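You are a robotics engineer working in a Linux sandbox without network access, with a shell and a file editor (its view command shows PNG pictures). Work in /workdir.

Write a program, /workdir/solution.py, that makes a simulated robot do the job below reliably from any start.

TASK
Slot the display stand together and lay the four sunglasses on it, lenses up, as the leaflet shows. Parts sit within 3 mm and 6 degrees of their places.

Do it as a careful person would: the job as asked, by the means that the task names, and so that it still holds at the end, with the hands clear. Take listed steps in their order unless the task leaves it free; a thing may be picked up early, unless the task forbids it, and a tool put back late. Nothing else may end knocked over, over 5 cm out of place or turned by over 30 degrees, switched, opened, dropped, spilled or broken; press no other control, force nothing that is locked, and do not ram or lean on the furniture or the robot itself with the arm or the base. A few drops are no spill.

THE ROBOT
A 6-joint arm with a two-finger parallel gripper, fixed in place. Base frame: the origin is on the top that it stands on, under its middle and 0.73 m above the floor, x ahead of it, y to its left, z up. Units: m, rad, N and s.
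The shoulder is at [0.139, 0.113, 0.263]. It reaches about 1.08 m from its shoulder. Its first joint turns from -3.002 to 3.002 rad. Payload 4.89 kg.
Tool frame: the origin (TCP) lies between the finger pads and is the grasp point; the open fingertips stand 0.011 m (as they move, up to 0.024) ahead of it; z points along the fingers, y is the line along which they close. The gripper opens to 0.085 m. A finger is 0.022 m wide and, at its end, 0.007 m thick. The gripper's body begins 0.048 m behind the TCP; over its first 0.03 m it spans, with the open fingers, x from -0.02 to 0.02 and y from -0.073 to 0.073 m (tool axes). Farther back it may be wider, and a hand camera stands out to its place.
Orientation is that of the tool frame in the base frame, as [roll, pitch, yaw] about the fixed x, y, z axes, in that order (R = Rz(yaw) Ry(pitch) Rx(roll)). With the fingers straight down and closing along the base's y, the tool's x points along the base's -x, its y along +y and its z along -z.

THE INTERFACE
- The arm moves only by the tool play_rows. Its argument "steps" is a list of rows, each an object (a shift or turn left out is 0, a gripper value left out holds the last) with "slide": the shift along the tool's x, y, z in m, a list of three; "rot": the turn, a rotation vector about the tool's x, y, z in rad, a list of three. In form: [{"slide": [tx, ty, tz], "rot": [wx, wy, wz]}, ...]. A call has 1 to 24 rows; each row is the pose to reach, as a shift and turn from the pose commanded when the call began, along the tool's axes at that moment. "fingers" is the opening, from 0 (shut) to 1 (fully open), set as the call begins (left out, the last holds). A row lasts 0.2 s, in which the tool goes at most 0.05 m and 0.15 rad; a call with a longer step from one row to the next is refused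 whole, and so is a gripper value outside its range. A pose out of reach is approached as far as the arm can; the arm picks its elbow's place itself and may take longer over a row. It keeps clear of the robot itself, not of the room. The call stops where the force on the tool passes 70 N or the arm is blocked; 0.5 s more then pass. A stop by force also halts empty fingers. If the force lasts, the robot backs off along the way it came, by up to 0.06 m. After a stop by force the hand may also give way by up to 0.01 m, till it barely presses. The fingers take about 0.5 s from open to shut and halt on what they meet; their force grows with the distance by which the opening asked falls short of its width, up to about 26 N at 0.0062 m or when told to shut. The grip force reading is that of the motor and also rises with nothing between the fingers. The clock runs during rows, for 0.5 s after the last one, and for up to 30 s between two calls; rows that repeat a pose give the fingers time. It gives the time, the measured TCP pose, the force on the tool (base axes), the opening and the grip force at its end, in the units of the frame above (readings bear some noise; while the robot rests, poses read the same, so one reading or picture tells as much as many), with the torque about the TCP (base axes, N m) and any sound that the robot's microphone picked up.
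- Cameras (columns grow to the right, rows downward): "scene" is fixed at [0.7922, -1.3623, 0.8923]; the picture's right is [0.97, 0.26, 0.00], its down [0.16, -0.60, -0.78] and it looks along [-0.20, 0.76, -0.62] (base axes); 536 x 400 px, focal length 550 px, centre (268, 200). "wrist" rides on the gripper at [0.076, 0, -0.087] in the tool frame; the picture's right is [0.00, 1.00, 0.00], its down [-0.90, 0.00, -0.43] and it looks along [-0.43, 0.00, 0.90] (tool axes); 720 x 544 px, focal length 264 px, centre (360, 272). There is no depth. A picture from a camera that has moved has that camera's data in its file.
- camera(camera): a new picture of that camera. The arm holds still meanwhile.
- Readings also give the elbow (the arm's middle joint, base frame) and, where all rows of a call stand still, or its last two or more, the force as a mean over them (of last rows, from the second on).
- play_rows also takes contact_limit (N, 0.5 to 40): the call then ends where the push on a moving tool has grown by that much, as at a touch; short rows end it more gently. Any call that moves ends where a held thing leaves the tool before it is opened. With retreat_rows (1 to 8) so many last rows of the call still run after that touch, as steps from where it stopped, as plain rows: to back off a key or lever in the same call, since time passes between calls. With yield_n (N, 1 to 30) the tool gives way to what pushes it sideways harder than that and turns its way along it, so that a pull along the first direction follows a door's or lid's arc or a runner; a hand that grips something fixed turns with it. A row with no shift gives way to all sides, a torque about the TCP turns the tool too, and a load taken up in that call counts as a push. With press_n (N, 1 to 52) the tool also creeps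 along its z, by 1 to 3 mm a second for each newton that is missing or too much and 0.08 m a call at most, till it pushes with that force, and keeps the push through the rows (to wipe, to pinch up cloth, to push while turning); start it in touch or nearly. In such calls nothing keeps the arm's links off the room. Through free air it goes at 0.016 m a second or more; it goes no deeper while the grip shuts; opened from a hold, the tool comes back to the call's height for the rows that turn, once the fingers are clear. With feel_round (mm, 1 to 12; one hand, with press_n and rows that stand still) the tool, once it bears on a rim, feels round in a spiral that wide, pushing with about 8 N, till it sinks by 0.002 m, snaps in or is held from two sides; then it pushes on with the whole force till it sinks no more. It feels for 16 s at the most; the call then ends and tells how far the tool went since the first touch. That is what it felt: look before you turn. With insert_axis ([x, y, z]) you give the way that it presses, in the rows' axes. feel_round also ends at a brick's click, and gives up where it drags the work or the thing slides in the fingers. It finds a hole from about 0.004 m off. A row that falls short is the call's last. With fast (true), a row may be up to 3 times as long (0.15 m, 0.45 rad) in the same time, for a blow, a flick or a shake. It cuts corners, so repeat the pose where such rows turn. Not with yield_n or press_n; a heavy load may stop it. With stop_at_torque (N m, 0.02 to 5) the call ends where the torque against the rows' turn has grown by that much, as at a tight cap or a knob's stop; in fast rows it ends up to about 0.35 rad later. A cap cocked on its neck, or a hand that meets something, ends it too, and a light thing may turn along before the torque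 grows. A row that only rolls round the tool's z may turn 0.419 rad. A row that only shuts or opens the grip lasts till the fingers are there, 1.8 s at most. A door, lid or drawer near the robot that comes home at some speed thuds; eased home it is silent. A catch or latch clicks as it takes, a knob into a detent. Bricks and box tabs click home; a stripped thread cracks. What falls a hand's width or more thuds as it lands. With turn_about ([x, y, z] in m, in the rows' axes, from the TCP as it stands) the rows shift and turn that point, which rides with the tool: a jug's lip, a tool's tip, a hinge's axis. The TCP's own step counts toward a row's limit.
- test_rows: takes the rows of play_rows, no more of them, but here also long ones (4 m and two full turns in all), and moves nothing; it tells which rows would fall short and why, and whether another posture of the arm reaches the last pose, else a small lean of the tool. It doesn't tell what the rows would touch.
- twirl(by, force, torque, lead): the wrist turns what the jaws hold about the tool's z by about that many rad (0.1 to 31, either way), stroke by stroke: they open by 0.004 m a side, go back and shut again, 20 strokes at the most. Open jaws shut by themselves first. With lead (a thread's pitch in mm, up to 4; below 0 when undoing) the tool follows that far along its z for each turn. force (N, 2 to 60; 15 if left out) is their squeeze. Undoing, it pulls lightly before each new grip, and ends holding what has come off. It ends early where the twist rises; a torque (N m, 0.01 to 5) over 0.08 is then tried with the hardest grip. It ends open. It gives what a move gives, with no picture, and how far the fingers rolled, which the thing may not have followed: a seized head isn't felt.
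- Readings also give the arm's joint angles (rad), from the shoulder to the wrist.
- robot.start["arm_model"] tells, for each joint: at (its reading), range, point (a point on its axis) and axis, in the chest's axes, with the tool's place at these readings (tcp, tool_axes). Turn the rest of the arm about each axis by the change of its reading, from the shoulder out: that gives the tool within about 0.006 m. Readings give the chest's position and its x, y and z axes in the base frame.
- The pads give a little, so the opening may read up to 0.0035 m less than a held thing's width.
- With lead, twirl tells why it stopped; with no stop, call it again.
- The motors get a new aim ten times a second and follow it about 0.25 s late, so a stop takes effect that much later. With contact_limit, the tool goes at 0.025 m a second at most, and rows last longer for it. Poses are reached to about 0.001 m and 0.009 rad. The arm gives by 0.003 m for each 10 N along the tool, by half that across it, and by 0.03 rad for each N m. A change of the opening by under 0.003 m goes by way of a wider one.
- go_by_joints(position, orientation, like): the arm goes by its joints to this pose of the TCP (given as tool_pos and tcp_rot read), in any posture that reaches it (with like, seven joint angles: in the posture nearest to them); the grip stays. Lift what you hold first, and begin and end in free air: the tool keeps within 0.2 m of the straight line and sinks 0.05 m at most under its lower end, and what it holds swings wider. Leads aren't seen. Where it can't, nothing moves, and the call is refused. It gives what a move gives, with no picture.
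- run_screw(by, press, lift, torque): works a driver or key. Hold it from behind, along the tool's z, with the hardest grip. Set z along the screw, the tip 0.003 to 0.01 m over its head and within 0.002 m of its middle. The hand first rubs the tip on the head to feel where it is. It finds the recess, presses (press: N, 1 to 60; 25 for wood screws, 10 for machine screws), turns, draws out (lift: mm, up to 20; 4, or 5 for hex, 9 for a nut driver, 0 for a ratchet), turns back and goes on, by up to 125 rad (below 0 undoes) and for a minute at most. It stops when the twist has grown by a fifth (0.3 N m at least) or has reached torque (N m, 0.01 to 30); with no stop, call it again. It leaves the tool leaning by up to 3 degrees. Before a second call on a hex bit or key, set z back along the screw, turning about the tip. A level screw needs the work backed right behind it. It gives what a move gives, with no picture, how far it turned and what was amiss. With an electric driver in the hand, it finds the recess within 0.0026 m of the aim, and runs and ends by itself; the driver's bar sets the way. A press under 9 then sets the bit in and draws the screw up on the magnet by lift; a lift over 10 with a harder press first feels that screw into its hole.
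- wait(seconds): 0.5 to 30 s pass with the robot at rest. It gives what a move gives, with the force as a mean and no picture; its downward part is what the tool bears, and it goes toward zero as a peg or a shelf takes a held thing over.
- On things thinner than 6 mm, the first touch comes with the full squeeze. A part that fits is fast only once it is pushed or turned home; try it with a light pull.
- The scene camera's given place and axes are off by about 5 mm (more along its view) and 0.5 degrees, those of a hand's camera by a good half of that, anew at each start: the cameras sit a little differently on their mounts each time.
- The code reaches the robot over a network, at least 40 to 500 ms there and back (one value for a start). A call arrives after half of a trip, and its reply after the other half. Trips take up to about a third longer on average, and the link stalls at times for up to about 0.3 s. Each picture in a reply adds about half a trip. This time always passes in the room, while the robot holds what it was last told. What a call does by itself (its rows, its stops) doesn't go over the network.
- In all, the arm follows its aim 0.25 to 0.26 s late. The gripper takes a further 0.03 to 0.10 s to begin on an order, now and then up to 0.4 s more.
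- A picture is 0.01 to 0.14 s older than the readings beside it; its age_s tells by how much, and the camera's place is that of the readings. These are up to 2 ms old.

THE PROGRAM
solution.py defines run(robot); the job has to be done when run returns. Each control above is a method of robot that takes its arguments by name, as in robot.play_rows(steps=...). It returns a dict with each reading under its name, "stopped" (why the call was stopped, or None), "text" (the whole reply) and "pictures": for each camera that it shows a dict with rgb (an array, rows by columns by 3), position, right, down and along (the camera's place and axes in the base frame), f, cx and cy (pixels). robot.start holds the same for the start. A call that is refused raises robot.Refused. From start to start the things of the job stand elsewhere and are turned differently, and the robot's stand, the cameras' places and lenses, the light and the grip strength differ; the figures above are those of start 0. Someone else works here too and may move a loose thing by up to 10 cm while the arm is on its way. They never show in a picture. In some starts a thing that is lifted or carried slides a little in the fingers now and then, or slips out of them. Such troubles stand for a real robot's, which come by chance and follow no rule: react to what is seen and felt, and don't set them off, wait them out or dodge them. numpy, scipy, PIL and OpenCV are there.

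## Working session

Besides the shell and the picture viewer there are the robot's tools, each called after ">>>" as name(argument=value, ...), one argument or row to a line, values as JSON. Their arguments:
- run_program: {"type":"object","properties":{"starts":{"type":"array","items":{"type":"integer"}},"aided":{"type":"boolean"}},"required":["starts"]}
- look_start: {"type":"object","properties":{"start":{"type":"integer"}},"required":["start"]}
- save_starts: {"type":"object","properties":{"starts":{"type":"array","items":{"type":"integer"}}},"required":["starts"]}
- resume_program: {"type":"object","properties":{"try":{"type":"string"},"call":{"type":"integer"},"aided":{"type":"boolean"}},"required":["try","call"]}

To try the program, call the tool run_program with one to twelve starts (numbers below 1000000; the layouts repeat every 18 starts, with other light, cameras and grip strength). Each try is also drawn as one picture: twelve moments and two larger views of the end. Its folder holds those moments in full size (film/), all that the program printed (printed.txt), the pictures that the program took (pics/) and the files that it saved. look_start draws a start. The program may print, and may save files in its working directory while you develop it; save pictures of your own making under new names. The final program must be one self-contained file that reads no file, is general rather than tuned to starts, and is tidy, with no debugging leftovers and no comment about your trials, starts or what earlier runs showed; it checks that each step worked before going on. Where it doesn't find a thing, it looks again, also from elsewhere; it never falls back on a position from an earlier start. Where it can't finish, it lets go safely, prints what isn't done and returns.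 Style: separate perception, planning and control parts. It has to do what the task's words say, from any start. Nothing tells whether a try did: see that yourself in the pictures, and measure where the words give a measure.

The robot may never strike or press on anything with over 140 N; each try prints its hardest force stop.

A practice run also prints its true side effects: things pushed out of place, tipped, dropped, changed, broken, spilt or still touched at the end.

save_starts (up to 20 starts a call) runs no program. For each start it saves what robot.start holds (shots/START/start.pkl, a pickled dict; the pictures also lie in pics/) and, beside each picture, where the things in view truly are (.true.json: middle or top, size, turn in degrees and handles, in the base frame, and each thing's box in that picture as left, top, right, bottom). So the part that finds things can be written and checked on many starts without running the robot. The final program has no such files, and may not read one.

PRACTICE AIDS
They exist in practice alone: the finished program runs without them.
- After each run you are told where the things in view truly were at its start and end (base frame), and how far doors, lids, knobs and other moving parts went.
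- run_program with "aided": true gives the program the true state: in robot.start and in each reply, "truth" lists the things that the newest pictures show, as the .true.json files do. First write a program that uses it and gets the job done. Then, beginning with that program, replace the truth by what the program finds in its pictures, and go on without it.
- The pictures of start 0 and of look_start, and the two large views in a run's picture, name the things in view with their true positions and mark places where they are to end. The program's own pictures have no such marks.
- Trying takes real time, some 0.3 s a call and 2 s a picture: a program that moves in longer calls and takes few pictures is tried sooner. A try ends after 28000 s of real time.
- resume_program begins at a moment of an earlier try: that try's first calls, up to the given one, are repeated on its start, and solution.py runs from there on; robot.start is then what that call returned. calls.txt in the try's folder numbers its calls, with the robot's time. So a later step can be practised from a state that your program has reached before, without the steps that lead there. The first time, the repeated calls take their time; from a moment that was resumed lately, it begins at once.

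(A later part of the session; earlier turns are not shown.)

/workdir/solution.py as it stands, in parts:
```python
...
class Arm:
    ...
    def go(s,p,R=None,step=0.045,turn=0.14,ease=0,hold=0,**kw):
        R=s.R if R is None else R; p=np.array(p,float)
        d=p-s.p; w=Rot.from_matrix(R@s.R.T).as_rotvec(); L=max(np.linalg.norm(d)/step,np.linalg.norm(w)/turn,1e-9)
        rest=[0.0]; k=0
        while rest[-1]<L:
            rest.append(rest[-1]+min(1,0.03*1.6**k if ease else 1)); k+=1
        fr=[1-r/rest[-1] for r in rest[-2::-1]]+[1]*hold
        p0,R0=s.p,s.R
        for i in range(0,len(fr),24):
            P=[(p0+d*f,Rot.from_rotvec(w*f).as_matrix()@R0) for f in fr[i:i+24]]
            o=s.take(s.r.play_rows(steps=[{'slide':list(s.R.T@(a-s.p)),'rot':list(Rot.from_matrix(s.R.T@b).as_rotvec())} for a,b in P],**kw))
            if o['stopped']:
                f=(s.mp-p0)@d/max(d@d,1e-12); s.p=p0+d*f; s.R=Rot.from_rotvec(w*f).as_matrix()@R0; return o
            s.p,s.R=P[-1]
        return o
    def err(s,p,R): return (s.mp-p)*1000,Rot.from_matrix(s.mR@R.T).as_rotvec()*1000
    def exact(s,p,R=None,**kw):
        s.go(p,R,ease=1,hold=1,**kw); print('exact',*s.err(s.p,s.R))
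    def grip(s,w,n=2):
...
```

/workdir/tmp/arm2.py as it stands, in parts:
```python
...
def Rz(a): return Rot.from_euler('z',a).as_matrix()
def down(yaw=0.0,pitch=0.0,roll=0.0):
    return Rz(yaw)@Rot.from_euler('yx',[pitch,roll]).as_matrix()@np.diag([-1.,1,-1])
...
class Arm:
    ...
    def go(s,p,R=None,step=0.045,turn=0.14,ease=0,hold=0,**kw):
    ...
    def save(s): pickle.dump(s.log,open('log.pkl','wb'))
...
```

```bash
cd /workdir; head -52 runs/010_start0/printed.txt
```

```text
exact [0.2 0.1 0.2] [-1.39 -2.15 -0.41]
{} [0.  0.3 0. ] [0 0 0] -> [0.  0.  1.2] [0. 0. 0.] 1.1 None
{} [0.  0.3 0. ] [0 0 0] -> [-0.  -0.  -0.1] [0. 0. 0.] 1.1 None
{} [0.  0.3 0. ] [0 0 0] -> [-0.1  -0.01  0.  ] [0. 0. 0.] 1.1 None
{} [0.  0.3 0. ] [0 0 0] -> [ 0.16  1.42 -1.1 ] [0. 0. 0.] 1.1 None
{} [ 0.5 -0.7  0. ] [0 0 2] -> [0.  0.  0.1] [0. 0. 0.] 1.1 None
{} [ 0.5 -0.7  0. ] [0 0 2] -> [ 0.94 -1.41 -0.2 ] [-0. -0. -2.] 1.1 None
{} [ 0.5 -0.7  0. ] [0 0 2] -> [-0.01  0.1  -0.  ] [0.02 0.01 9.  ] 1.1 None
{} [0 0 6] [0 0 0] -> [-0.2   0.09  6.4 ] [0. 2. 2.] 1.9 None
{} [ 0  0 -6] [0 0 0] -> [ 0.72 -0.15 -6.3 ] [ 0. -2.  0.] 1.3 None
{} [0 0 6] [0 0 0] -> [ 0.68 -0.73  4.9 ] [-0.  2. -0.] 1.9 None
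{} [ 0  0 -6] [0 0 0] -> [-0.09 -0.12 -4.5 ] [ 0. -2.  0.] 1.3 None
{} [0 0 6] [0 0 0] -> [-0.88  1.03  5.9 ] [-0.  2. -2.] 1.9 None
{} [ 0.2  0.3 -6. ] [ 2  0 -3] -> [ 0.54 -0.46 -7.2 ] [ 0. -2.  2.] 1.3 None
{} [ 0  0 12] [0 0 0] -> [ 0.63 -0.02 13.3 ] [0. 0. 0.] 1.9 None
{} [  0   0 -12] [0 0 0] -> [ -0.7   -0.28 -12.4 ] [ -0.02  -0.02 -11.  ] 1.9 None
{} [0 0 0] [0 0 0] -> [0.  0.  0.2] [0. 0. 2.] 1.1 None
{'yield_n': 30} [0.  0.3 0. ] [0 0 0] -> [0. 0. 0.] [0. 0. 0.] 1.1 None
{'yield_n': 30} [0.  0.3 0. ] [0 0 0] -> [0. 0. 0.] [0. 0. 0.] 1.1 None
{'yield_n': 30} [0.  0.3 0. ] [0 0 0] -> [ 0.19  1.12 -0.1 ] [0. 0. 0.] 1.1 None
{'yield_n': 30} [0.  0.3 0. ] [0 0 0] -> [0. 0. 0.] [0. 0. 0.] 1.1 None
{'yield_n': 30} [ 0.5 -0.7  0. ] [0 0 2] -> [ 0.72 -1.13  0.  ] [-0. -0. -2.] 1.1 None
{'yield_n': 30} [ 0.5 -0.7  0. ] [0 0 2] -> [ 0.48 -0.76  0.1 ] [ 1.02  0.02 11.  ] 1.1 None
{'yield_n': 30} [ 0.5 -0.7  0. ] [0 0 2] -> [ 0.55 -0.55  0.1 ] [0. 0. 0.] 1.1 None
{'yield_n': 30} [0 0 6] [0 0 0] -> [-0.12  0.4   5.4 ] [0. 0. 0.] 1.9 None
{'yield_n': 30} [ 0  0 -6] [0 0 0] -> [ 0.09 -0.01 -6.2 ] [0. 0. 0.] 1.3 None
{'yield_n': 30} [0 0 6] [0 0 0] -> [-0.19 -0.    6.2 ] [0. 0. 0.] 1.8 None
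{'yield_n': 30} [ 0  0 -6] [0 0 0] -> [-0.21 -0.03 -5.6 ] [0. 0. 0.] 1.3 None
{'yield_n': 30} [0 0 6] [0 0 0] -> [-0.02  0.31  5.5 ] [0. 0. 0.] 1.9 None
{'yield_n': 30} [ 0.2  0.3 -6. ] [ 2  0 -3] -> [ 0.11 -0.31 -5.9 ] [0. 0. 0.] 1.3 None
{'yield_n': 30} [ 0  0 12] [0 0 0] -> [-0.18  0.01 12.  ] [0. 0. 0.] 1.9 None
{'yield_n': 30} [  0   0 -12] [0 0 0] -> [  0.23   0.49 -12.3 ] [0. 0. 0.] 1.9 None
{'yield_n': 30} [0 0 0] [0 0 0] -> [0.  0.  0.1] [0. 0. 0.] 1.1 None
{'yield_n': 30, 'contact_limit': 5} [0.  0.3 0. ] [0 0 0] -> [0. 0. 0.] [0. 0. 0.] 1.1 None
{'yield_n': 30, 'contact_limit': 5} [0.  0.3 0. ] [0 0 0] -> [0. 0. 0.] [0. 0. 0.] 1.1 None
{'yield_n': 30, 'contact_limit': 5} [0.  0.3 0. ] [0 0 0] -> [0.12 0.92 0.3 ] [-0.   -0.01 -2.  ] 1.1 None
{'yield_n': 30, 'contact_limit': 5} [0.  0.3 0. ] [0 0 0] -> [ 0.01 -0.1   0.1 ] [0.   0.01 2.  ] 1.1 None
{'yield_n': 30, 'contact_limit': 5} [ 0.5 -0.7  0. ] [0 0 2] -> [ 1.13 -0.3  -0.2 ] [0. 0. 0.] 1.1 None
{'yield_n': 30, 'contact_limit': 5} [ 0.5 -0.7  0. ] [0 0 2] -> [-0.31 -1.03  0.1 ] [0. 0. 0.] 1.1 None
{'yield_n': 30, 'contact_limit': 5} [ 0.5 -0.7  0. ] [0 0 2] -> [ 1.02 -0.21 -0.2 ] [0. 0. 0.] 1.2 None
{'yield_n': 30, 'contact_limit': 5} [0 0 6] [0 0 0] -> [-0.31 -0.82  6.  ] [0. 0. 0.] 1.9 None
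{'yield_n': 30, 'contact_limit': 5} [ 0  0 -6] [0 0 0] -> [ 0.27  0.21 -5.8 ] [0. 0. 0.] 1.3 None
{'yield_n': 30, 'contact_limit': 5} [0 0 6] [0 0 0] -> [-0.38 -0.12  6.2 ] [0. 0. 0.] 1.9 None
{'yield_n': 30, 'contact_limit': 5} [ 0  0 -6] [0 0 0] -> [ 0.2 -0.1 -6.4] [0. 0. 0.] 1.3 None
{'yield_n': 30, 'contact_limit': 5} [0 0 6] [0 0 0] -> [-0.02  0.31  6.  ] [0. 0. 0.] 2.0 None
{'yield_n': 30, 'contact_limit': 5} [ 0.2  0.3 -6. ] [ 2  0 -3] -> [-0.31 -0.04 -5.3 ] [0. 0. 0.] 1.3 None
{'yield_n': 30, 'contact_limit': 5} [ 0  0 12] [0 0 0] -> [ 1.08  0.53 11.7 ] [-0.   -0.01 -2.  ] 1.9 None
{'yield_n': 30, 'contact_limit': 5} [  0   0 -12] [0 0 0] -> [ -0.15   0.26 -12.5 ] [0.   0.01 2.  ] 1.9 None
{'yield_n': 30, 'contact_limit': 5} [0 0 0] [0 0 0] -> [-0.09 -0.11  0.1 ] [0. 0. 0.] 1.0 None
{'contact_limit': 5} [0.  0.3 0. ] [0 0 0] -> [0. 0. 0.] [0. 0. 0.] 1.2 None
{'contact_limit': 5} [0.  0.3 0. ] [0 0 0] -> [-1.12  0.2   0.3 ] [ 0.    2.   -0.01] 1.1 None
{'contact_limit': 5} [0.  0.3 0. ] [0 0 0] -> [ 0.1   0.01 -0.  ] [-0.   -2.    0.01] 1.0 None
```

```bash
cd /workdir; python - <<'E'
import pickle,numpy as np
for s in range(18):
    S=pickle.load(open(f'shots/{s}/start.pkl','rb')); w=S['pictures']['wrist']
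    from scipy.spatial.transform import Rotation as Rot
    R=Rot.from_euler('xyz',S['tcp_rot']).as_matrix()
    print(s,S['tool_pos'],S['tcp_rot'],S['joint angles'][-1],w['f'],w['rgb'].shape,np.round(R.T@(w['position']-S['tool_pos']),4),np.round(R.T@w['along'],3),np.round(S['pictures']['scene']['position'],2),S['pictures']['scene']['f'])
E
cp tmp/arm2.py solution.py; cat >> solution.py <<'E'
def run(robot):
    a=Arm(robot); T={}
    def pic(tag):
        o=a.pic(tag); a.log[-1]['pic']={k:v for k,v in a.log[-1]['pic'].items() if k!='rgb'}; a.log[-1]['o'].pop('pictures',None)
        return o.get('truth')
    a.go(a.p*[1,1,0]+Z*0.38)
    a.go([0.40,-0.40,0.38],down(),hold=1); t=pic('over')
    t=t['things'] if isinstance(t,dict) else t
    b=[q for q in t if q['name']=='stand base'][0]; B=np.array(b['centre'])*[1,1,0]; by=np.radians((b['yaw']%180)-90)
    for yaw,off,z in ((0,(-0.035,0),0.16),(-1.57,(0,0.0),0.14),(-2.9,(0.035,0),0.16)):
        a.go(B+Rz(by)@[*off,0]+Z*(z+0.04),down(by+yaw),hold=1); pic('cal')
    for dy in (0.25,-0.24):
        a.go(B+[-0.01,dy,0.30],down(),hold=1); pic('survey')
    def one(name,k=0): return sorted([q for q in t if q['name']==name],key=lambda q:q['centre'][0])[k]
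    for name,k,dx,z,y0 in (('front rail',0,0,0.11,0),('shelf board',-1,0.075,0.11,0),('green sunglasses',0,0.03,0.11,0),('stepped cheek',0,-0.026,0.17,90),('mirror sign',0,0,0.18,0),('forked post',0,0,0.2,90)):
        try: q=one(name,k)
        except IndexError: continue
        y=np.radians((q['yaw']-y0+90)%180-90); p=np.array(q['centre'])*[1,1,0]+Rz(y)@[dx,0,0]
        a.go(a.p*[1,1,0]+Z*0.22); a.go(p+Z*0.22,down(y),fingers=(0.064 if 'board' in name else 0.05 if 'glass' in name else 0.024)/0.085); a.go(p+Z*z,hold=1); pic(name)
    a.go(a.p*[1,1,0]+Z*0.3); a.save()
E
```

```text
0 [0.609, -0.2195, 0.3249] [3.141, 0.0, -3.142] -0.607 264.4 (544, 720, 3) [ 0.0764 -0.0001 -0.0879] [-0.432 -0.001  0.902] [ 0.79 -1.36  0.89] 549.5
1 [0.1105, -0.5048, 0.318] [-3.141, 0.0, 3.142] -1.738 264.4 (544, 720, 3) [ 0.0766  0.0002 -0.0878] [-0.43  -0.001  0.903] [0.91 0.   0.9 ] 435.5
2 [0.2706, -0.3587, 0.2411] [3.141, 0.0, 3.14] -1.367 264.4 (544, 720, 3) [ 0.0762 -0.0002 -0.0884] [-0.431 -0.001  0.903] [0.9  0.09 0.93] 379.5
3 [0.1551, -0.5241, 0.3454] [3.141, 0.0, 3.14] -1.644 264.4 (544, 720, 3) [ 0.0762 -0.0001 -0.0877] [-0.43   0.001  0.903] [ 0.63 -1.19  1.14] 523.3
4 [0.5772, -0.0103, 0.3063] [-3.142, 0.0, -3.142] -0.281 264.4 (544, 720, 3) [ 0.0765 -0.0002 -0.0876] [-0.43  -0.     0.903] [ 0.83 -0.73  0.96] 430.1
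5 [0.4409, -0.3813, 0.2782] [3.142, 0.0, -3.141] -1.037 264.4 (544, 720, 3) [ 0.0765 -0.0001 -0.0878] [-0.43  -0.001  0.903] [ 0.63 -1.05  0.86] 383.9
6 [-0.0374, -0.5821, 0.3493] [3.14, 0.0, 3.142] -1.962 264.4 (544, 720, 3) [ 0.0758 -0.     -0.0881] [-0.43  -0.002  0.903] [0.9  0.19 0.7 ] 468.5
7 [0.3367, -0.474, 0.3176] [3.142, 0.0, -3.142] -1.288 264.4 (544, 720, 3) [ 0.0764  0.     -0.0877] [-0.429  0.001  0.903] [ 1.11 -1.26  0.85] 549.5
8 [0.2781, -0.4069, 0.2909] [-3.141, 0.0, -3.141] -1.372 264.4 (544, 720, 3) [ 0.0763  0.0004 -0.0881] [-0.43  -0.002  0.903] [0.77 0.34 0.67] 524.3
9 [0.5504, -0.1103, 0.2952] [-3.141, 0.0, -3.141] -0.49 264.4 (544, 720, 3) [ 0.0767  0.0001 -0.0878] [-0.43  -0.001  0.903] [ 1.02 -0.81  0.8 ] 436.6
10 [0.1371, -0.5426, 0.2444] [3.141, 0.0, 3.14] -1.676 264.4 (544, 720, 3) [ 0.0763 -0.0002 -0.0877] [-0.431 -0.002  0.902] [ 0.61 -0.96  0.85] 389.3
11 [0.5106, -0.0027, 0.2948] [3.142, 0.0, -3.141] -0.307 264.4 (544, 720, 3) [ 0.0765 -0.0001 -0.0878] [-0.43   0.     0.903] [ 0.39 -0.93  0.91] 423.9
12 [0.3144, -0.3467, 0.3319] [3.141, 0.0, 3.142] -1.255 264.4 (544, 720, 3) [ 0.0763  0.0001 -0.0878] [-0.43   0.001  0.903] [ 1.04 -0.96  0.68] 446.7
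13 [0.2354, -0.378, 0.3453] [-3.142, 0.0, 3.141] -1.463 264.4 (544, 720, 3) [ 0.0763  0.0005 -0.0882] [-0.43  -0.003  0.903] [0.83 0.26 1.17] 549.5
14 [0.5877, -0.1542, 0.2647] [-3.141, 0.0, -3.142] -0.531 264.4 (544, 720, 3) [ 0.0762  0.0002 -0.0877] [-0.429  0.001  0.903] [ 0.81 -0.91  0.86] 463.9
15 [0.3054, -0.3792, 0.3346] [3.141, 0.0, -3.142] -1.297 264.4 (544, 720, 3) [ 0.0761  0.0002 -0.088 ] [-0.431 -0.002  0.903] [ 0.64 -0.92  0.95] 352.0
16 [0.4281, -0.4443, 0.2645] [-3.142, 0.0, 3.141] -1.114 264.4 (544, 720, 3) [ 0.0765  0.0004 -0.0875] [-0.431 -0.002  0.902] [ 0.82 -0.94  0.82] 397.0
17 [0.2496, -0.5275, 0.3418] [-3.141, 0.0, -3.141] -1.466 264.4 (544, 720, 3) [ 0.0763 -0.0002 -0.0882] [-0.431  0.     0.902] [ 0.87 -0.82  0.9 ] 384.1
```

>>> run_program(
  starts=[18,19,20,21,22,23,24,25,26],
  aided=true,
)

```text
start 18: the program ran to its end; ended at 54 s after 38 calls; force stops 0; side effects: none; picture: runs/011_start18/film.png
truly, at the start (base frame, m): stand base middle [0.474, -0.379, 0.009], turned 88.0 degrees; stepped cheek middle [0.426, -0.081, 0.057], turned 83.0 degrees; forked post middle [0.598, -0.095, 0.075], turned 83.0 degrees; stepped cheek middle [0.43, -0.045, 0.057], turned 83.0 degrees; forked post middle [0.605, -0.039, 0.075], turned 83.0 degrees; mirror sign middle [0.453, -0.01, 0.054], turned 173.0 degrees; front rail middle [0.533, -0.707, 0.018], turned 180.0 degrees; shelf board middle [0.518, -0.61, 0.015], turned 177.0 degrees; white sunglasses middle [0.542, -0.157, 0.013], turned -176.0 degrees; front rail middle [0.361, -0.705, 0.018], turned 180.0 degrees; shelf board middle [0.333, -0.6, 0.015], turned 177.0 degrees; green sunglasses middle [0.335, -0.231, 0.013], turned 175.0 degrees;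 front rail middle [0.534, -0.671, 0.018], turned 180.0 degrees; shelf board middle [0.523, -0.531, 0.015], turned 177.0 degrees; purple sunglasses middle [0.495, -0.228, 0.013], turned 178.0 degrees; front rail middle [0.362, -0.669, 0.018], turned 180.0 degrees
truly, at the end (base frame, m): stand base middle [0.474, -0.379, 0.009], turned 88.0 degrees; stepped cheek middle [0.426, -0.081, 0.057], turned 83.0 degrees; forked post middle [0.598, -0.095, 0.075], turned 83.0 degrees; stepped cheek middle [0.43, -0.045, 0.057], turned 83.0 degrees; forked post middle [0.605, -0.039, 0.075], turned 83.0 degrees; mirror sign middle [0.453, -0.01, 0.054], turned 173.0 degrees; front rail middle [0.533, -0.707, 0.018], turned 180.0 degrees; shelf board middle [0.518, -0.61, 0.015], turned 177.0 degrees; white sunglasses middle [0.542, -0.157, 0.013], turned -176.0 degrees; front rail middle [0.361, -0.705, 0.018], turned 180.0 degrees; shelf board middle [0.333, -0.6, 0.015], turned 177.0 degrees; green sunglasses middle [0.335, -0.231, 0.013], turned 175.0 degrees; front rail middle [0.534, -0.671, 0.018], turned 180.0 degrees; shelf board middle [0.523, -0.531, 0.015], turned 177.0 degrees; purple sunglasses middle [0.495, -0.228, 0.013], turned 178.0 degrees; front rail middle [0.362, -0.669, 0.018], turned 180.0 degrees

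start 19: the program ran to its end; ended at 51 s after 38 calls; force stops 1, the hardest at 70 N; side effects: none; picture: runs/011_start19/film.png
truly, at the start (base frame, m): stand base middle [0.455, -0.432, 0.009], turned 89.0 degrees; stepped cheek middle [0.304, -0.116, 0.057], turned 76.0 degrees; forked post middle [0.473, -0.149, 0.075], turned 76.0 degrees; stepped cheek middle [0.312, -0.081, 0.057], turned 76.0 degrees; forked post middle [0.487, -0.095, 0.075], turned 76.0 degrees; mirror sign middle [0.339, -0.049, 0.054], turned 166.0 degrees; front rail middle [0.521, -0.758, 0.018], turned 180.0 degrees; shelf board middle [0.54, -0.666, 0.015], turned 178.0 degrees; white sunglasses middle [0.531, -0.231, 0.013], turned 178.0 degrees; front rail middle [0.349, -0.758, 0.018], turned 180.0 degrees; shelf board middle [0.354, -0.66, 0.015], turned 178.0 degrees; green sunglasses middle [0.343, -0.29, 0.013], turned -179.0 degrees; front rail middle [0.521, -0.722, 0.018], turned 180.0 degrees; shelf board middle [0.543, -0.586, 0.015], turned 178.0 degrees; purple sunglasses middle [0.507, -0.295, 0.013], turned 174.0 degrees; front rail middle [0.349, -0.722, 0.018], turned 180.0 degrees
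truly, at the end (base frame, m): stand base middle [0.455, -0.432, 0.009], turned 89.0 degrees; stepped cheek middle [0.304, -0.116, 0.057], turned 76.0 degrees; forked post middle [0.473, -0.149, 0.075], turned 76.0 degrees; stepped cheek middle [0.312, -0.081, 0.057], turned 76.0 degrees; forked post middle [0.487, -0.095, 0.075], turned 76.0 degrees; mirror sign middle [0.339, -0.049, 0.054], turned 166.0 degrees; front rail middle [0.521, -0.758, 0.018], turned 180.0 degrees; shelf board middle [0.54, -0.666, 0.015], turned 178.0 degrees; white sunglasses middle [0.531, -0.231, 0.013], turned 178.0 degrees; front rail middle [0.349, -0.758, 0.018], turned 180.0 degrees; shelf board middle [0.354, -0.66, 0.015], turned 178.0 degrees; green sunglasses middle [0.343, -0.29, 0.013], turned -179.0 degrees; front rail middle [0.521, -0.722, 0.018], turned 180.0 degrees; shelf board middle [0.543, -0.586, 0.015], turned 178.0 degrees; purple sunglasses middle [0.507, -0.295, 0.013], turned 174.0 degrees; front rail middle [0.349, -0.722, 0.018], turned 180.0 degrees

start 20: the program ran to its end; ended at 51 s after 38 calls; force stops 0; side effects: none; picture: runs/011_start20/film.png
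truly, at the start (base frame, m): stand base middle [0.434, -0.339, 0.009], turned 89.0 degrees; stepped cheek middle [0.421, -0.014, 0.057], turned 89.0 degrees; forked post middle [0.594, -0.009, 0.075], turned 89.0 degrees; stepped cheek middle [0.421, 0.022, 0.057], turned 89.0 degrees; forked post middle [0.595, 0.047, 0.075], turned 89.0 degrees; mirror sign middle [0.44, 0.059, 0.054], turned 179.0 degrees; front rail middle [0.535, -0.669, 0.018], turned 180.0 degrees; shelf board middle [0.533, -0.575, 0.015], turned 178.0 degrees; white sunglasses middle [0.517, -0.124, 0.013], turned 177.0 degrees; front rail middle [0.363, -0.668, 0.018], turned 180.0 degrees; shelf board middle [0.347, -0.569, 0.015], turned 178.0 degrees; green sunglasses middle [0.339, -0.203, 0.013], turned 172.0 degrees; front rail middle [0.535, -0.633, 0.018], turned 180.0 degrees; shelf board middle [0.536, -0.495, 0.015], turned 178.0 degrees; purple sunglasses middle [0.545, -0.189, 0.013], turned -171.0 degrees; front rail middle [0.363, -0.632, 0.018], turned 180.0 degrees
truly, at the end (base frame, m): stand base middle [0.434, -0.339, 0.009], turned 89.0 degrees; stepped cheek middle [0.421, -0.014, 0.057], turned 89.0 degrees; forked post middle [0.594, -0.009, 0.075], turned 89.0 degrees; stepped cheek middle [0.421, 0.022, 0.057], turned 89.0 degrees; forked post middle [0.595, 0.047, 0.075], turned 89.0 degrees; mirror sign middle [0.44, 0.059, 0.054], turned 179.0 degrees; front rail middle [0.535, -0.669, 0.018], turned 180.0 degrees; shelf board middle [0.533, -0.575, 0.015], turned 178.0 degrees; white sunglasses middle [0.517, -0.124, 0.013], turned 177.0 degrees; front rail middle [0.363, -0.668, 0.018], turned 180.0 degrees; shelf board middle [0.347, -0.569, 0.015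], turned 178.0 degrees; green sunglasses middle [0.339, -0.203, 0.013], turned 172.0 degrees; front rail middle [0.535, -0.633, 0.018], turned 180.0 degrees; shelf board middle [0.536, -0.495, 0.015], turned 178.0 degrees; purple sunglasses middle [0.545, -0.189, 0.013], turned -171.0 degrees; front rail middle [0.363, -0.632, 0.018], turned 180.0 degrees

start 21: the program ran to its end; ended at 49 s after 38 calls; force stops 0; side effects: none; picture: runs/011_start21/film.png
truly, at the start (base frame, m): stand base middle [0.387, -0.429, 0.009], turned 94.0 degrees; stepped cheek middle [0.324, -0.103, 0.057], turned 80.0 degrees; forked post middle [0.495, -0.126, 0.075], turned 80.0 degrees; stepped cheek middle [0.33, -0.068, 0.057], turned 80.0 degrees; forked post middle [0.505, -0.071, 0.075], turned 80.0 degrees; mirror sign middle [0.354, -0.034, 0.054], turned 170.0 degrees; front rail middle [0.466, -0.767, 0.018], turned 178.0 degrees; shelf board middle [0.503, -0.662, 0.015], turned 180.0 degrees; white sunglasses middle [0.463, -0.199, 0.013], turned -178.0 degrees; front rail middle [0.295, -0.761, 0.018], turned 178.0 degrees; shelf board middle [0.317, -0.661, 0.015], turned 180.0 degrees; green sunglasses middle [0.295, -0.288, 0.013], turned -173.0 degrees; front rail middle [0.468, -0.731, 0.018], turned 178.0 degrees; shelf board middle [0.504, -0.582, 0.015], turned 180.0 degrees; purple sunglasses middle [0.464, -0.289, 0.013], turned -174.0 degrees; front rail middle [0.296, -0.725, 0.018], turned 178.0 degrees
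truly, at the end (base frame, m): stand base middle [0.387, -0.429, 0.009], turned 94.0 degrees; stepped cheek middle [0.324, -0.103, 0.057], turned 80.0 degrees; forked post middle [0.495, -0.126, 0.075], turned 80.0 degrees; stepped cheek middle [0.33, -0.068, 0.057], turned 80.0 degrees; forked post middle [0.505, -0.071, 0.075], turned 80.0 degrees; mirror sign middle [0.354, -0.034, 0.054], turned 170.0 degrees; front rail middle [0.466, -0.767, 0.018], turned 178.0 degrees; shelf board middle [0.503, -0.662, 0.015], turned 180.0 degrees; white sunglasses middle [0.463, -0.199, 0.013], turned -178.0 degrees; front rail middle [0.295, -0.761, 0.018], turned 178.0 degrees; shelf board middle [0.317, -0.661, 0.015], turned 180.0 degrees; green sunglasses middle [0.295, -0.288, 0.013], turned -173.0 degrees; front rail middle [0.468, -0.731, 0.018], turned 178.0 degrees; shelf board middle [0.504, -0.582, 0.015], turned 180.0 degrees; purple sunglasses middle [0.464, -0.289, 0.013], turned -174.0 degrees; front rail middle [0.296, -0.725, 0.018], turned 178.0 degrees

start 22: the program ran to its end; ended at 51 s after 38 calls; force stops 0; side effects: none; picture: runs/011_start22/film.png
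truly, at the start (base frame, m): stand base middle [0.375, -0.38, 0.009], turned 86.0 degrees; stepped cheek middle [0.33, -0.057, 0.057], turned 85.0 degrees; forked post middle [0.503, -0.066, 0.075], turned 85.0 degrees; stepped cheek middle [0.333, -0.022, 0.057], turned 85.0 degrees; forked post middle [0.508, -0.01, 0.075], turned 85.0 degrees; mirror sign middle [0.355, 0.014, 0.054], turned 175.0 degrees; front rail middle [0.47, -0.715, 0.018], turned -179.0 degrees; shelf board middle [0.476, -0.611, 0.015], turned -178.0 degrees; white sunglasses middle [0.508, -0.135, 0.013], turned 178.0 degrees; front rail middle [0.298, -0.718, 0.018], turned -179.0 degrees; shelf board middle [0.29, -0.618, 0.015], turned -178.0 degrees; green sunglasses middle [0.263, -0.243, 0.013], turned -178.0 degrees; front rail middle [0.469, -0.679, 0.018], turned -179.0 degrees; shelf board middle [0.473, -0.531, 0.015], turned -178.0 degrees; purple sunglasses middle [0.442, -0.237, 0.013], turned 175.0 degrees; front rail middle [0.297, -0.682, 0.018], turned -179.0 degrees
truly, at the end (base frame, m): stand base middle [0.375, -0.38, 0.009], turned 86.0 degrees; stepped cheek middle [0.33, -0.057, 0.057], turned 85.0 degrees; forked post middle [0.503, -0.066, 0.075], turned 85.0 degrees; stepped cheek middle [0.333, -0.022, 0.057], turned 85.0 degrees; forked post middle [0.508, -0.01, 0.075], turned 85.0 degrees; mirror sign middle [0.355, 0.014, 0.054], turned 175.0 degrees; front rail middle [0.47, -0.715, 0.018], turned -179.0 degrees; shelf board middle [0.476, -0.611, 0.015], turned -178.0 degrees; white sunglasses middle [0.508, -0.135, 0.013], turned 178.0 degrees; front rail middle [0.298, -0.718, 0.018], turned -179.0 degrees; shelf board middle [0.29, -0.618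, 0.015], turned -178.0 degrees; green sunglasses middle [0.263, -0.243, 0.013], turned -178.0 degrees; front rail middle [0.469, -0.679, 0.018], turned -179.0 degrees; shelf board middle [0.473, -0.531, 0.015], turned -178.0 degrees; purple sunglasses middle [0.442, -0.237, 0.013], turned 175.0 degrees; front rail middle [0.297, -0.682, 0.018], turned -179.0 degrees

start 23: the program ran to its end; ended at 49 s after 38 calls; force stops 0; side effects: none; picture: runs/011_start23/film.png
truly, at the start (base frame, m): stand base middle [0.462, -0.434, 0.009], turned 94.0 degrees; stepped cheek middle [0.378, -0.131, 0.057], turned 90.0 degrees; forked post middle [0.551, -0.122, 0.075], turned 90.0 degrees; stepped cheek middle [0.378, -0.095, 0.057], turned 90.0 degrees; forked post middle [0.551, -0.066, 0.075], turned 90.0 degrees; mirror sign middle [0.396, -0.058, 0.054], turned -180.0 degrees; front rail middle [0.542, -0.765, 0.018], turned -179.0 degrees; shelf board middle [0.509, -0.666, 0.015], turned 178.0 degrees; white sunglasses middle [0.511, -0.19, 0.013], turned -172.0 degrees; front rail middle [0.37, -0.768, 0.018], turned -179.0 degrees; shelf board middle [0.323, -0.658, 0.015], turned 178.0 degrees; green sunglasses middle [0.355, -0.295, 0.013], turned -175.0 degrees; front rail middle [0.541, -0.729, 0.018], turned -179.0 degrees; shelf board middle [0.512, -0.586, 0.015], turned 178.0 degrees; purple sunglasses middle [0.527, -0.275, 0.013], turned -160.0 degrees; front rail middle [0.369, -0.732, 0.018], turned -179.0 degrees
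truly, at the end (base frame, m): stand base middle [0.462, -0.434, 0.009], turned 94.0 degrees; stepped cheek middle [0.378, -0.131, 0.057], turned 90.0 degrees; forked post middle [0.551, -0.122, 0.075], turned 90.0 degrees; stepped cheek middle [0.378, -0.095, 0.057], turned 90.0 degrees; forked post middle [0.551, -0.066, 0.075], turned 90.0 degrees; mirror sign middle [0.396, -0.058, 0.054], turned -180.0 degrees; front rail middle [0.542, -0.765, 0.018], turned -179.0 degrees; shelf board middle [0.509, -0.666, 0.015], turned 178.0 degrees; white sunglasses middle [0.511, -0.19, 0.013], turned -172.0 degrees; front rail middle [0.37, -0.768, 0.018], turned -179.0 degrees; shelf board middle [0.323, -0.658, 0.015], turned 178.0 degrees; green sunglasses middle [0.355, -0.295, 0.013], turned -175.0 degrees; front rail middle [0.541, -0.729, 0.018], turned -179.0 degrees; shelf board middle [0.512, -0.586, 0.015], turned 178.0 degrees; purple sunglasses middle [0.527, -0.275, 0.013], turned -160.0 degrees; front rail middle [0.369, -0.732, 0.018], turned -179.0 degrees

start 24: the program ran to its end; ended at 59 s after 38 calls; force stops 0; side effects: none; picture: runs/011_start24/film.png
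truly, at the start (base frame, m): stand base middle [0.299, -0.426, 0.009], turned 95.0 degrees; stepped cheek middle [0.3, -0.136, 0.057], turned 100.0 degrees; forked post middle [0.469, -0.098, 0.075], turned 100.0 degrees; stepped cheek middle [0.293, -0.101, 0.057], turned 100.0 degrees; forked post middle [0.459, -0.043, 0.075], turned 100.0 degrees; mirror sign middle [0.305, -0.061, 0.054], turned -170.0 degrees; front rail middle [0.42, -0.758, 0.018], turned -180.0 degrees; shelf board middle [0.428, -0.652, 0.015], turned -177.0 degrees; white sunglasses middle [0.438, -0.225, 0.013], turned 173.0 degrees; front rail middle [0.248, -0.758, 0.018], turned -180.0 degrees; shelf board middle [0.242, -0.662, 0.015], turned -177.0 degrees; green sunglasses middle [0.245, -0.283, 0.013], turned -173.0 degrees; front rail middle [0.42, -0.722, 0.018], turned -180.0 degrees; shelf board middle [0.424, -0.573, 0.015], turned -177.0 degrees; purple sunglasses middle [0.419, -0.287, 0.013], turned -178.0 degrees; front rail middle [0.248, -0.722, 0.018], turned -180.0 degrees
truly, at the end (base frame, m): stand base middle [0.299, -0.426, 0.009], turned 95.0 degrees; stepped cheek middle [0.3, -0.136, 0.057], turned 100.0 degrees; forked post middle [0.469, -0.098, 0.075], turned 100.0 degrees; stepped cheek middle [0.293, -0.101, 0.057], turned 100.0 degrees; forked post middle [0.459, -0.043, 0.075], turned 100.0 degrees; mirror sign middle [0.305, -0.061, 0.054], turned -170.0 degrees; front rail middle [0.42, -0.758, 0.018], turned -180.0 degrees; shelf board middle [0.428, -0.652, 0.015], turned -177.0 degrees; white sunglasses middle [0.438, -0.225, 0.013], turned 173.0 degrees; front rail middle [0.248, -0.758, 0.018], turned -180.0 degrees; shelf board middle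 [0.242, -0.662, 0.015], turned -177.0 degrees; green sunglasses middle [0.245, -0.283, 0.013], turned -173.0 degrees; front rail middle [0.42, -0.722, 0.018], turned -180.0 degrees; shelf board middle [0.424, -0.573, 0.015], turned -177.0 degrees; purple sunglasses middle [0.419, -0.287, 0.013], turned -178.0 degrees; front rail middle [0.248, -0.722, 0.018], turned -180.0 degrees

start 25: the program ran to its end; ended at 54 s after 38 calls; force stops 0; side effects: none; picture: runs/011_start25/film.png
truly, at the start (base frame, m): stand base middle [0.45, -0.432, 0.009], turned 93.0 degrees; stepped cheek middle [0.353, -0.134, 0.057], turned 95.0 degrees; forked post middle [0.525, -0.112, 0.075], turned 95.0 degrees; stepped cheek middle [0.35, -0.098, 0.057], turned 95.0 degrees; forked post middle [0.52, -0.056, 0.075], turned 95.0 degrees; mirror sign middle [0.365, -0.059, 0.054], turned -175.0 degrees; front rail middle [0.51, -0.756, 0.018], turned -177.0 degrees; shelf board middle [0.527, -0.654, 0.015], turned 179.0 degrees; white sunglasses middle [0.522, -0.201, 0.013], turned -178.0 degrees; front rail middle [0.338, -0.764, 0.018], turned -177.0 degrees; shelf board middle [0.341, -0.652, 0.015], turned 179.0 degrees; green sunglasses middle [0.314, -0.282, 0.013], turned 179.0 degrees; front rail middle [0.508, -0.72, 0.018], turned -177.0 degrees; shelf board middle [0.528, -0.574, 0.015], turned 179.0 degrees; purple sunglasses middle [0.526, -0.287, 0.013], turned 176.0 degrees; front rail middle [0.337, -0.728, 0.018], turned -177.0 degrees
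truly, at the end (base frame, m): stand base middle [0.45, -0.432, 0.009], turned 93.0 degrees; stepped cheek middle [0.353, -0.134, 0.057], turned 95.0 degrees; forked post middle [0.525, -0.112, 0.075], turned 95.0 degrees; stepped cheek middle [0.35, -0.098, 0.057], turned 95.0 degrees; forked post middle [0.52, -0.056, 0.075], turned 95.0 degrees; mirror sign middle [0.365, -0.059, 0.054], turned -175.0 degrees; front rail middle [0.51, -0.756, 0.018], turned -177.0 degrees; shelf board middle [0.527, -0.654, 0.015], turned 179.0 degrees; white sunglasses middle [0.522, -0.201, 0.013], turned -178.0 degrees; front rail middle [0.338, -0.764, 0.018], turned -177.0 degrees; shelf board middle [0.341, -0.652, 0.015], turned 179.0 degrees; green sunglasses middle [0.314, -0.282, 0.013], turned 179.0 degrees; front rail middle [0.508, -0.72, 0.018], turned -177.0 degrees; shelf board middle [0.528, -0.574, 0.015], turned 179.0 degrees; purple sunglasses middle [0.526, -0.287, 0.013], turned 176.0 degrees; front rail middle [0.337, -0.728, 0.018], turned -177.0 degrees

start 26: the program ran to its end; ended at 42 s after 38 calls; force stops 0; side effects: none; picture: runs/011_start26/film.png
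truly, at the start (base frame, m): stand base middle [0.44, -0.44, 0.009], turned 90.0 degrees; stepped cheek middle [0.421, -0.157, 0.057], turned 90.0 degrees; forked post middle [0.594, -0.149, 0.075], turned 90.0 degrees; stepped cheek middle [0.421, -0.121, 0.057], turned 90.0 degrees; forked post middle [0.594, -0.093, 0.075], turned 90.0 degrees; mirror sign middle [0.439, -0.084, 0.054], turned -180.0 degrees; front rail middle [0.51, -0.76, 0.018], turned 179.0 degrees; shelf board middle [0.542, -0.658, 0.015], turned 179.0 degrees; white sunglasses middle [0.539, -0.22, 0.013], turned -168.0 degrees; front rail middle [0.338, -0.757, 0.018], turned 179.0 degrees; shelf board middle [0.356, -0.654, 0.015], turned 179.0 degrees; green sunglasses middle [0.353, -0.285, 0.013], turned 172.0 degrees; front rail middle [0.51, -0.724, 0.018], turned 179.0 degrees; shelf board middle [0.543, -0.578, 0.015], turned 179.0 degrees; purple sunglasses middle [0.545, -0.289, 0.013], turned 177.0 degrees; front rail middle [0.338, -0.721, 0.018], turned 179.0 degrees
truly, at the end (base frame, m): stand base middle [0.44, -0.44, 0.009], turned 90.0 degrees; stepped cheek middle [0.421, -0.157, 0.057], turned 90.0 degrees; forked post middle [0.594, -0.149, 0.075], turned 90.0 degrees; stepped cheek middle [0.421, -0.121, 0.057], turned 90.0 degrees; forked post middle [0.594, -0.093, 0.075], turned 90.0 degrees; mirror sign middle [0.439, -0.084, 0.054], turned -180.0 degrees; front rail middle [0.51, -0.76, 0.018], turned 179.0 degrees; shelf board middle [0.542, -0.658, 0.015], turned 179.0 degrees; white sunglasses middle [0.539, -0.22, 0.013], turned -168.0 degrees; front rail middle [0.338, -0.757, 0.018], turned 179.0 degrees; shelf board middle [0.356, -0.654, 0.015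], turned 179.0 degrees; green sunglasses middle [0.353, -0.285, 0.013], turned 172.0 degrees; front rail middle [0.51, -0.724, 0.018], turned 179.0 degrees; shelf board middle [0.543, -0.578, 0.015], turned 179.0 degrees; purple sunglasses middle [0.545, -0.289, 0.013], turned 177.0 degrees; front rail middle [0.338, -0.721, 0.018], turned 179.0 degrees
```

```bash
cd /workdir; ls runs/011_start19; cat runs/011_start19/calls.txt | cut -c1-220 | head -50; python - <<'E'
import pickle
L=pickle.load(open('runs/011_start19/log.pkl','rb'))
for l in L: print(l['tag'],l['o']['tool_pos'],l['o']['tcp_rot'],l['o']['stopped'])
E
```

```text
calls.txt
film
film.png
log.pkl
pics
printed.txt
solution.py
1 1.0 s play_rows
2 3.6 s play_rows
3 3.7 s camera
4 5.7 s play_rows
5 5.8 s camera
6 9.1 s play_rows
7 9.2 s camera
8 12.1 s play_rows
9 12.2 s camera
10 17.4 s play_rows
11 17.5 s camera
12 20.6 s play_rows
13 20.7 s camera
14 21.9 s play_rows
15 23.1 s play_rows
16 24.6 s play_rows
17 24.7 s camera
18 26.4 s play_rows
19 29.4 s play_rows
20 31.6 s play_rows
21 31.8 s camera
22 33.1 s play_rows
23 36.3 s play_rows
24 38.5 s play_rows
25 38.6 s camera
26 40.0 s play_rows
27 41.6 s play_rows
28 42.9 s play_rows
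29 43.0 s camera
30 44.1 s play_rows
31 45.1 s play_rows
32 46.1 s play_rows
33 46.3 s camera
34 47.2 s play_rows
35 48.8 s play_rows
36 49.8 s play_rows
37 49.9 s camera
38 51.2 s play_rows
over [0.3993, -0.4019, 0.2992] [3.141, -0.002, -3.142] None
cal [0.4206, -0.4322, 0.1193] [3.14, -0.002, 3.124] None
cal [0.4547, -0.4317, 0.1003] [-3.141, 0.0, 1.555] None
cal [0.4898, -0.4318, 0.1195] [-3.14, 0.005, 0.227] None
survey [0.445, -0.1815, 0.2196] [-3.14, -0.002, -3.138] None
survey [0.4433, -0.6708, 0.2213] [-3.141, -0.002, -3.14] None
front rail [0.3476, -0.7567, 0.0358] [3.136, -0.003, -3.14] stopped in row 4: the force on the tool passed its limit at 70 N (the readings are from after the stop); the commanded pose is now the measured one
shelf board [0.6178, -0.5839, 0.1118] [3.136, 0.0, 3.107] None
green sunglasses [0.3685, -0.2878, 0.1101] [3.136, -0.004, -3.122] None
stepped cheek [0.2765, -0.1083, 0.1742] [3.135, -0.005, 2.899] None
mirror sign [0.3367, -0.0495, 0.1846] [3.138, -0.007, 2.899] None
forked post [0.4704, -0.1491, 0.203] [3.138, -0.007, 2.899] None
```

View /workdir/runs/011_start19/film.png

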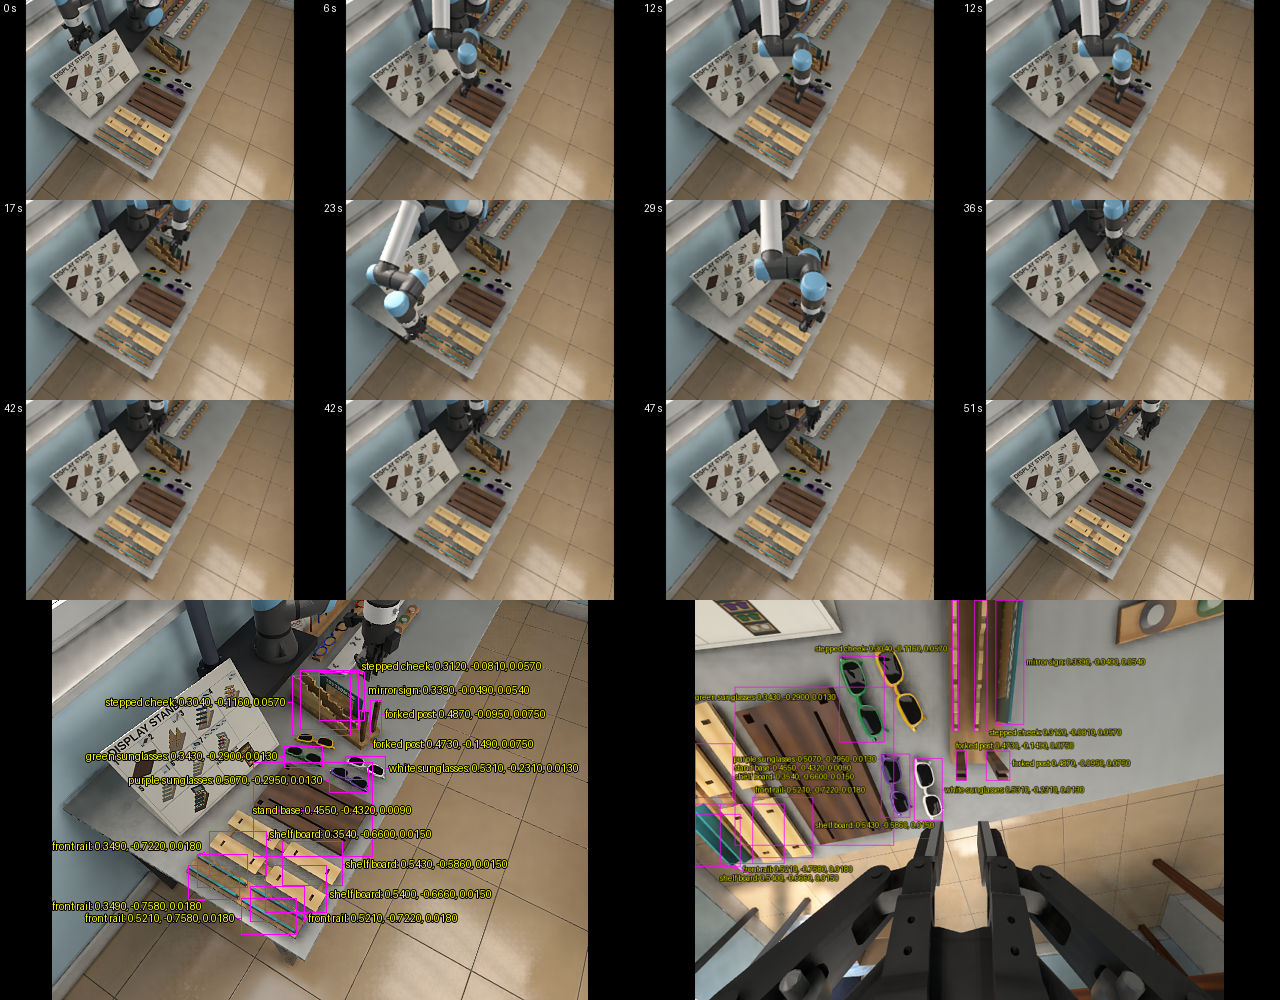

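```bash
cd /workdir; cat runs/011_start19/pics/000_wrist.json; cp solution.py tmp/collect1.py; python - <<'E'
import pickle
for s in range(18,27):
    L=pickle.load(open(f'runs/011_start{s}/log.pkl','rb')); print(s,L[0]['o']['tool_pos'],L[1]['o']['tool_pos'])
E
cp tmp/arm2.py solution.py; cat >> solution.py <<'E'
def run(robot):
    a=Arm(robot); print(robot.start['text'])
    print(a.go(a.p*[1,1,0]+Z*0.38)['text'])
    print(a.go([0.40,-0.40,0.38],down(),hold=1)['text'])
E
```

```text
{"position": [-0.0358, -0.4428, 0.3439], "right": [0.0003, 1.0, 0.0003], "down": [0.9028, -0.0004, 0.43], "along": [0.43, 0.0002, -0.9028], "f": 264.4, "cx": 360.0, "cy": 272.0, "age_s": 0.041}18 [0.3996, -0.3998, 0.3813] [0.4389, -0.3787, 0.2003]
19 [0.3993, -0.4019, 0.2992] [0.4206, -0.4322, 0.1193]
20 [0.3993, -0.4026, 0.3795] [0.3981, -0.337, 0.199]
21 [0.4007, -0.4, 0.3798] [0.3518, -0.4314, 0.2004]
22 [0.4005, -0.4004, 0.3796] [0.3403, -0.3781, 0.2004]
23 [0.3985, -0.4016, 0.3809] [0.4271, -0.4364, 0.1986]
24 [0.3998, -0.4019, 0.3767] [0.2658, -0.4289, 0.1986]
25 [0.3984, -0.4002, 0.3807] [0.4168, -0.434, 0.2011]
26 [0.4004, -0.3998, 0.3802] [0.4059, -0.441, 0.201]
```

>>> run_program(
  starts=[19],
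  aided=true,
)

```text
start 19: the program ran to its end; ended at 4 s after 2 calls; force stops 0; side effects: none; picture: runs/012_start19/film.png
truly, at the start (base frame, m): stand base middle [0.455, -0.432, 0.009], turned 89.0 degrees; stepped cheek middle [0.304, -0.116, 0.057], turned 76.0 degrees; forked post middle [0.473, -0.149, 0.075], turned 76.0 degrees; stepped cheek middle [0.312, -0.081, 0.057], turned 76.0 degrees; forked post middle [0.487, -0.095, 0.075], turned 76.0 degrees; mirror sign middle [0.339, -0.049, 0.054], turned 166.0 degrees; front rail middle [0.521, -0.758, 0.018], turned 180.0 degrees; shelf board middle [0.54, -0.666, 0.015], turned 178.0 degrees; white sunglasses middle [0.531, -0.231, 0.013], turned 178.0 degrees; front rail middle [0.349, -0.758, 0.018], turned 180.0 degrees; shelf board middle [0.354, -0.66, 0.015], turned 178.0 degrees; green sunglasses middle [0.343, -0.29, 0.013], turned -179.0 degrees; front rail middle [0.521, -0.722, 0.018], turned 180.0 degrees; shelf board middle [0.543, -0.586, 0.015], turned 178.0 degrees; purple sunglasses middle [0.507, -0.295, 0.013], turned 174.0 degrees; front rail middle [0.349, -0.722, 0.018], turned 180.0 degrees
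truly, at the end (base frame, m): stand base middle [0.455, -0.432, 0.009], turned 89.0 degrees; stepped cheek middle [0.304, -0.116, 0.057], turned 76.0 degrees; forked post middle [0.473, -0.149, 0.075], turned 76.0 degrees; stepped cheek middle [0.312, -0.081, 0.057], turned 76.0 degrees; forked post middle [0.487, -0.095, 0.075], turned 76.0 degrees; mirror sign middle [0.339, -0.049, 0.054], turned 166.0 degrees; front rail middle [0.521, -0.758, 0.018], turned 180.0 degrees; shelf board middle [0.54, -0.666, 0.015], turned 178.0 degrees; white sunglasses middle [0.531, -0.231, 0.013], turned 178.0 degrees; front rail middle [0.349, -0.758, 0.018], turned 180.0 degrees; shelf board middle [0.354, -0.66, 0.015], turned 178.0 degrees; green sunglasses middle [0.343, -0.29, 0.013], turned -179.0 degrees; front rail middle [0.521, -0.722, 0.018], turned 180.0 degrees; shelf board middle [0.543, -0.586, 0.015], turned 178.0 degrees; purple sunglasses middle [0.507, -0.295, 0.013], turned 174.0 degrees; front rail middle [0.349, -0.722, 0.018], turned 180.0 degrees
clock: 0.0
tool_pos: [0.0401, -0.4428, 0.2565]
tcp_rot: [3.141, 0.0, -3.142]
force: [-0.6, -0.3, -0.1]
ft_torque: [-0.02, 0.02, 0.01]
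gripper_width: 0.0851
grasp_force: 0.0
joint angles: [-1.922, -0.049, 0.0, 2.124, 2.073, 1.571, -1.922]
elbow: [0.075, 0.0189, 0.6856]
chest position: [0.0, -0.0001, 0.2631]
chest axes: [[1.0, -0.0002, 0.0], [0.0002, 1.0, 0.0], [0.0, 0.0, 1.0]]
clock: 1.0
tool_pos: [0.0394, -0.4411, 0.3037]
tcp_rot: [-3.14, 0.0, -3.142]
force: [0.4, -0.1, -0.9]
ft_torque: [0.04, 0.01, 0.03]
gripper_width: 0.0851
grasp_force: 0.1
joint angles: [-1.925, -0.108, 0.0, 2.044, 1.937, 1.571, -1.925]
elbow: [0.0816, 0.0416, 0.6875]
out of reach, approached as far as the arm can: row 2 (row 2: the arm would meet the robot's body; short by 0.039 m and 0.0 rad)
joints allow a turn about the tool's z of: [0.0, -1.047]
chest position: [0.0, -0.0001, 0.2631]
chest axes: [[1.0, 0.0, 0.0], [0.0, 1.0, 0.0], [0.0, 0.0, 1.0]]
clock: 3.6
tool_pos: [0.3992, -0.4023, 0.2995]
tcp_rot: [3.141, -0.002, -3.142]
force: [-0.7, 0.1, 0.0]
ft_torque: [0.0, -0.01, 0.01]
gripper_width: 0.0851
grasp_force: 0.1
joint angles: [-1.127, 0.105, 0.0, 1.841, 1.946, 1.573, -1.127]
elbow: [0.0842, -0.0367, 0.6846]
joints allow a turn about the tool's z of: [4.189, -1.92]
chest position: [0.0, -0.0001, 0.2631]
chest axes: [[1.0, 0.0001, 0.0], [-0.0001, 1.0, 0.0], [0.0, 0.0, 1.0]]
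```

```bash
cd /workdir
python - <<'E'
s=open('tmp/collect1.py').read()
s=s.replace("            s.p,s.R=P[-1]\n","            s.p,s.R=P[-1]\n            if 'out of reach' in o['text']:\n                print(p,[l for l in o['text'].split('\\n') if 'out of reach' in l]); s.p,s.R=s.mp.copy(),s.mR.copy(); return o\n")
open('solution.py','w').write(s); open('tmp/collect1.py','w').write(s)
E
```

```text
(no output)
```

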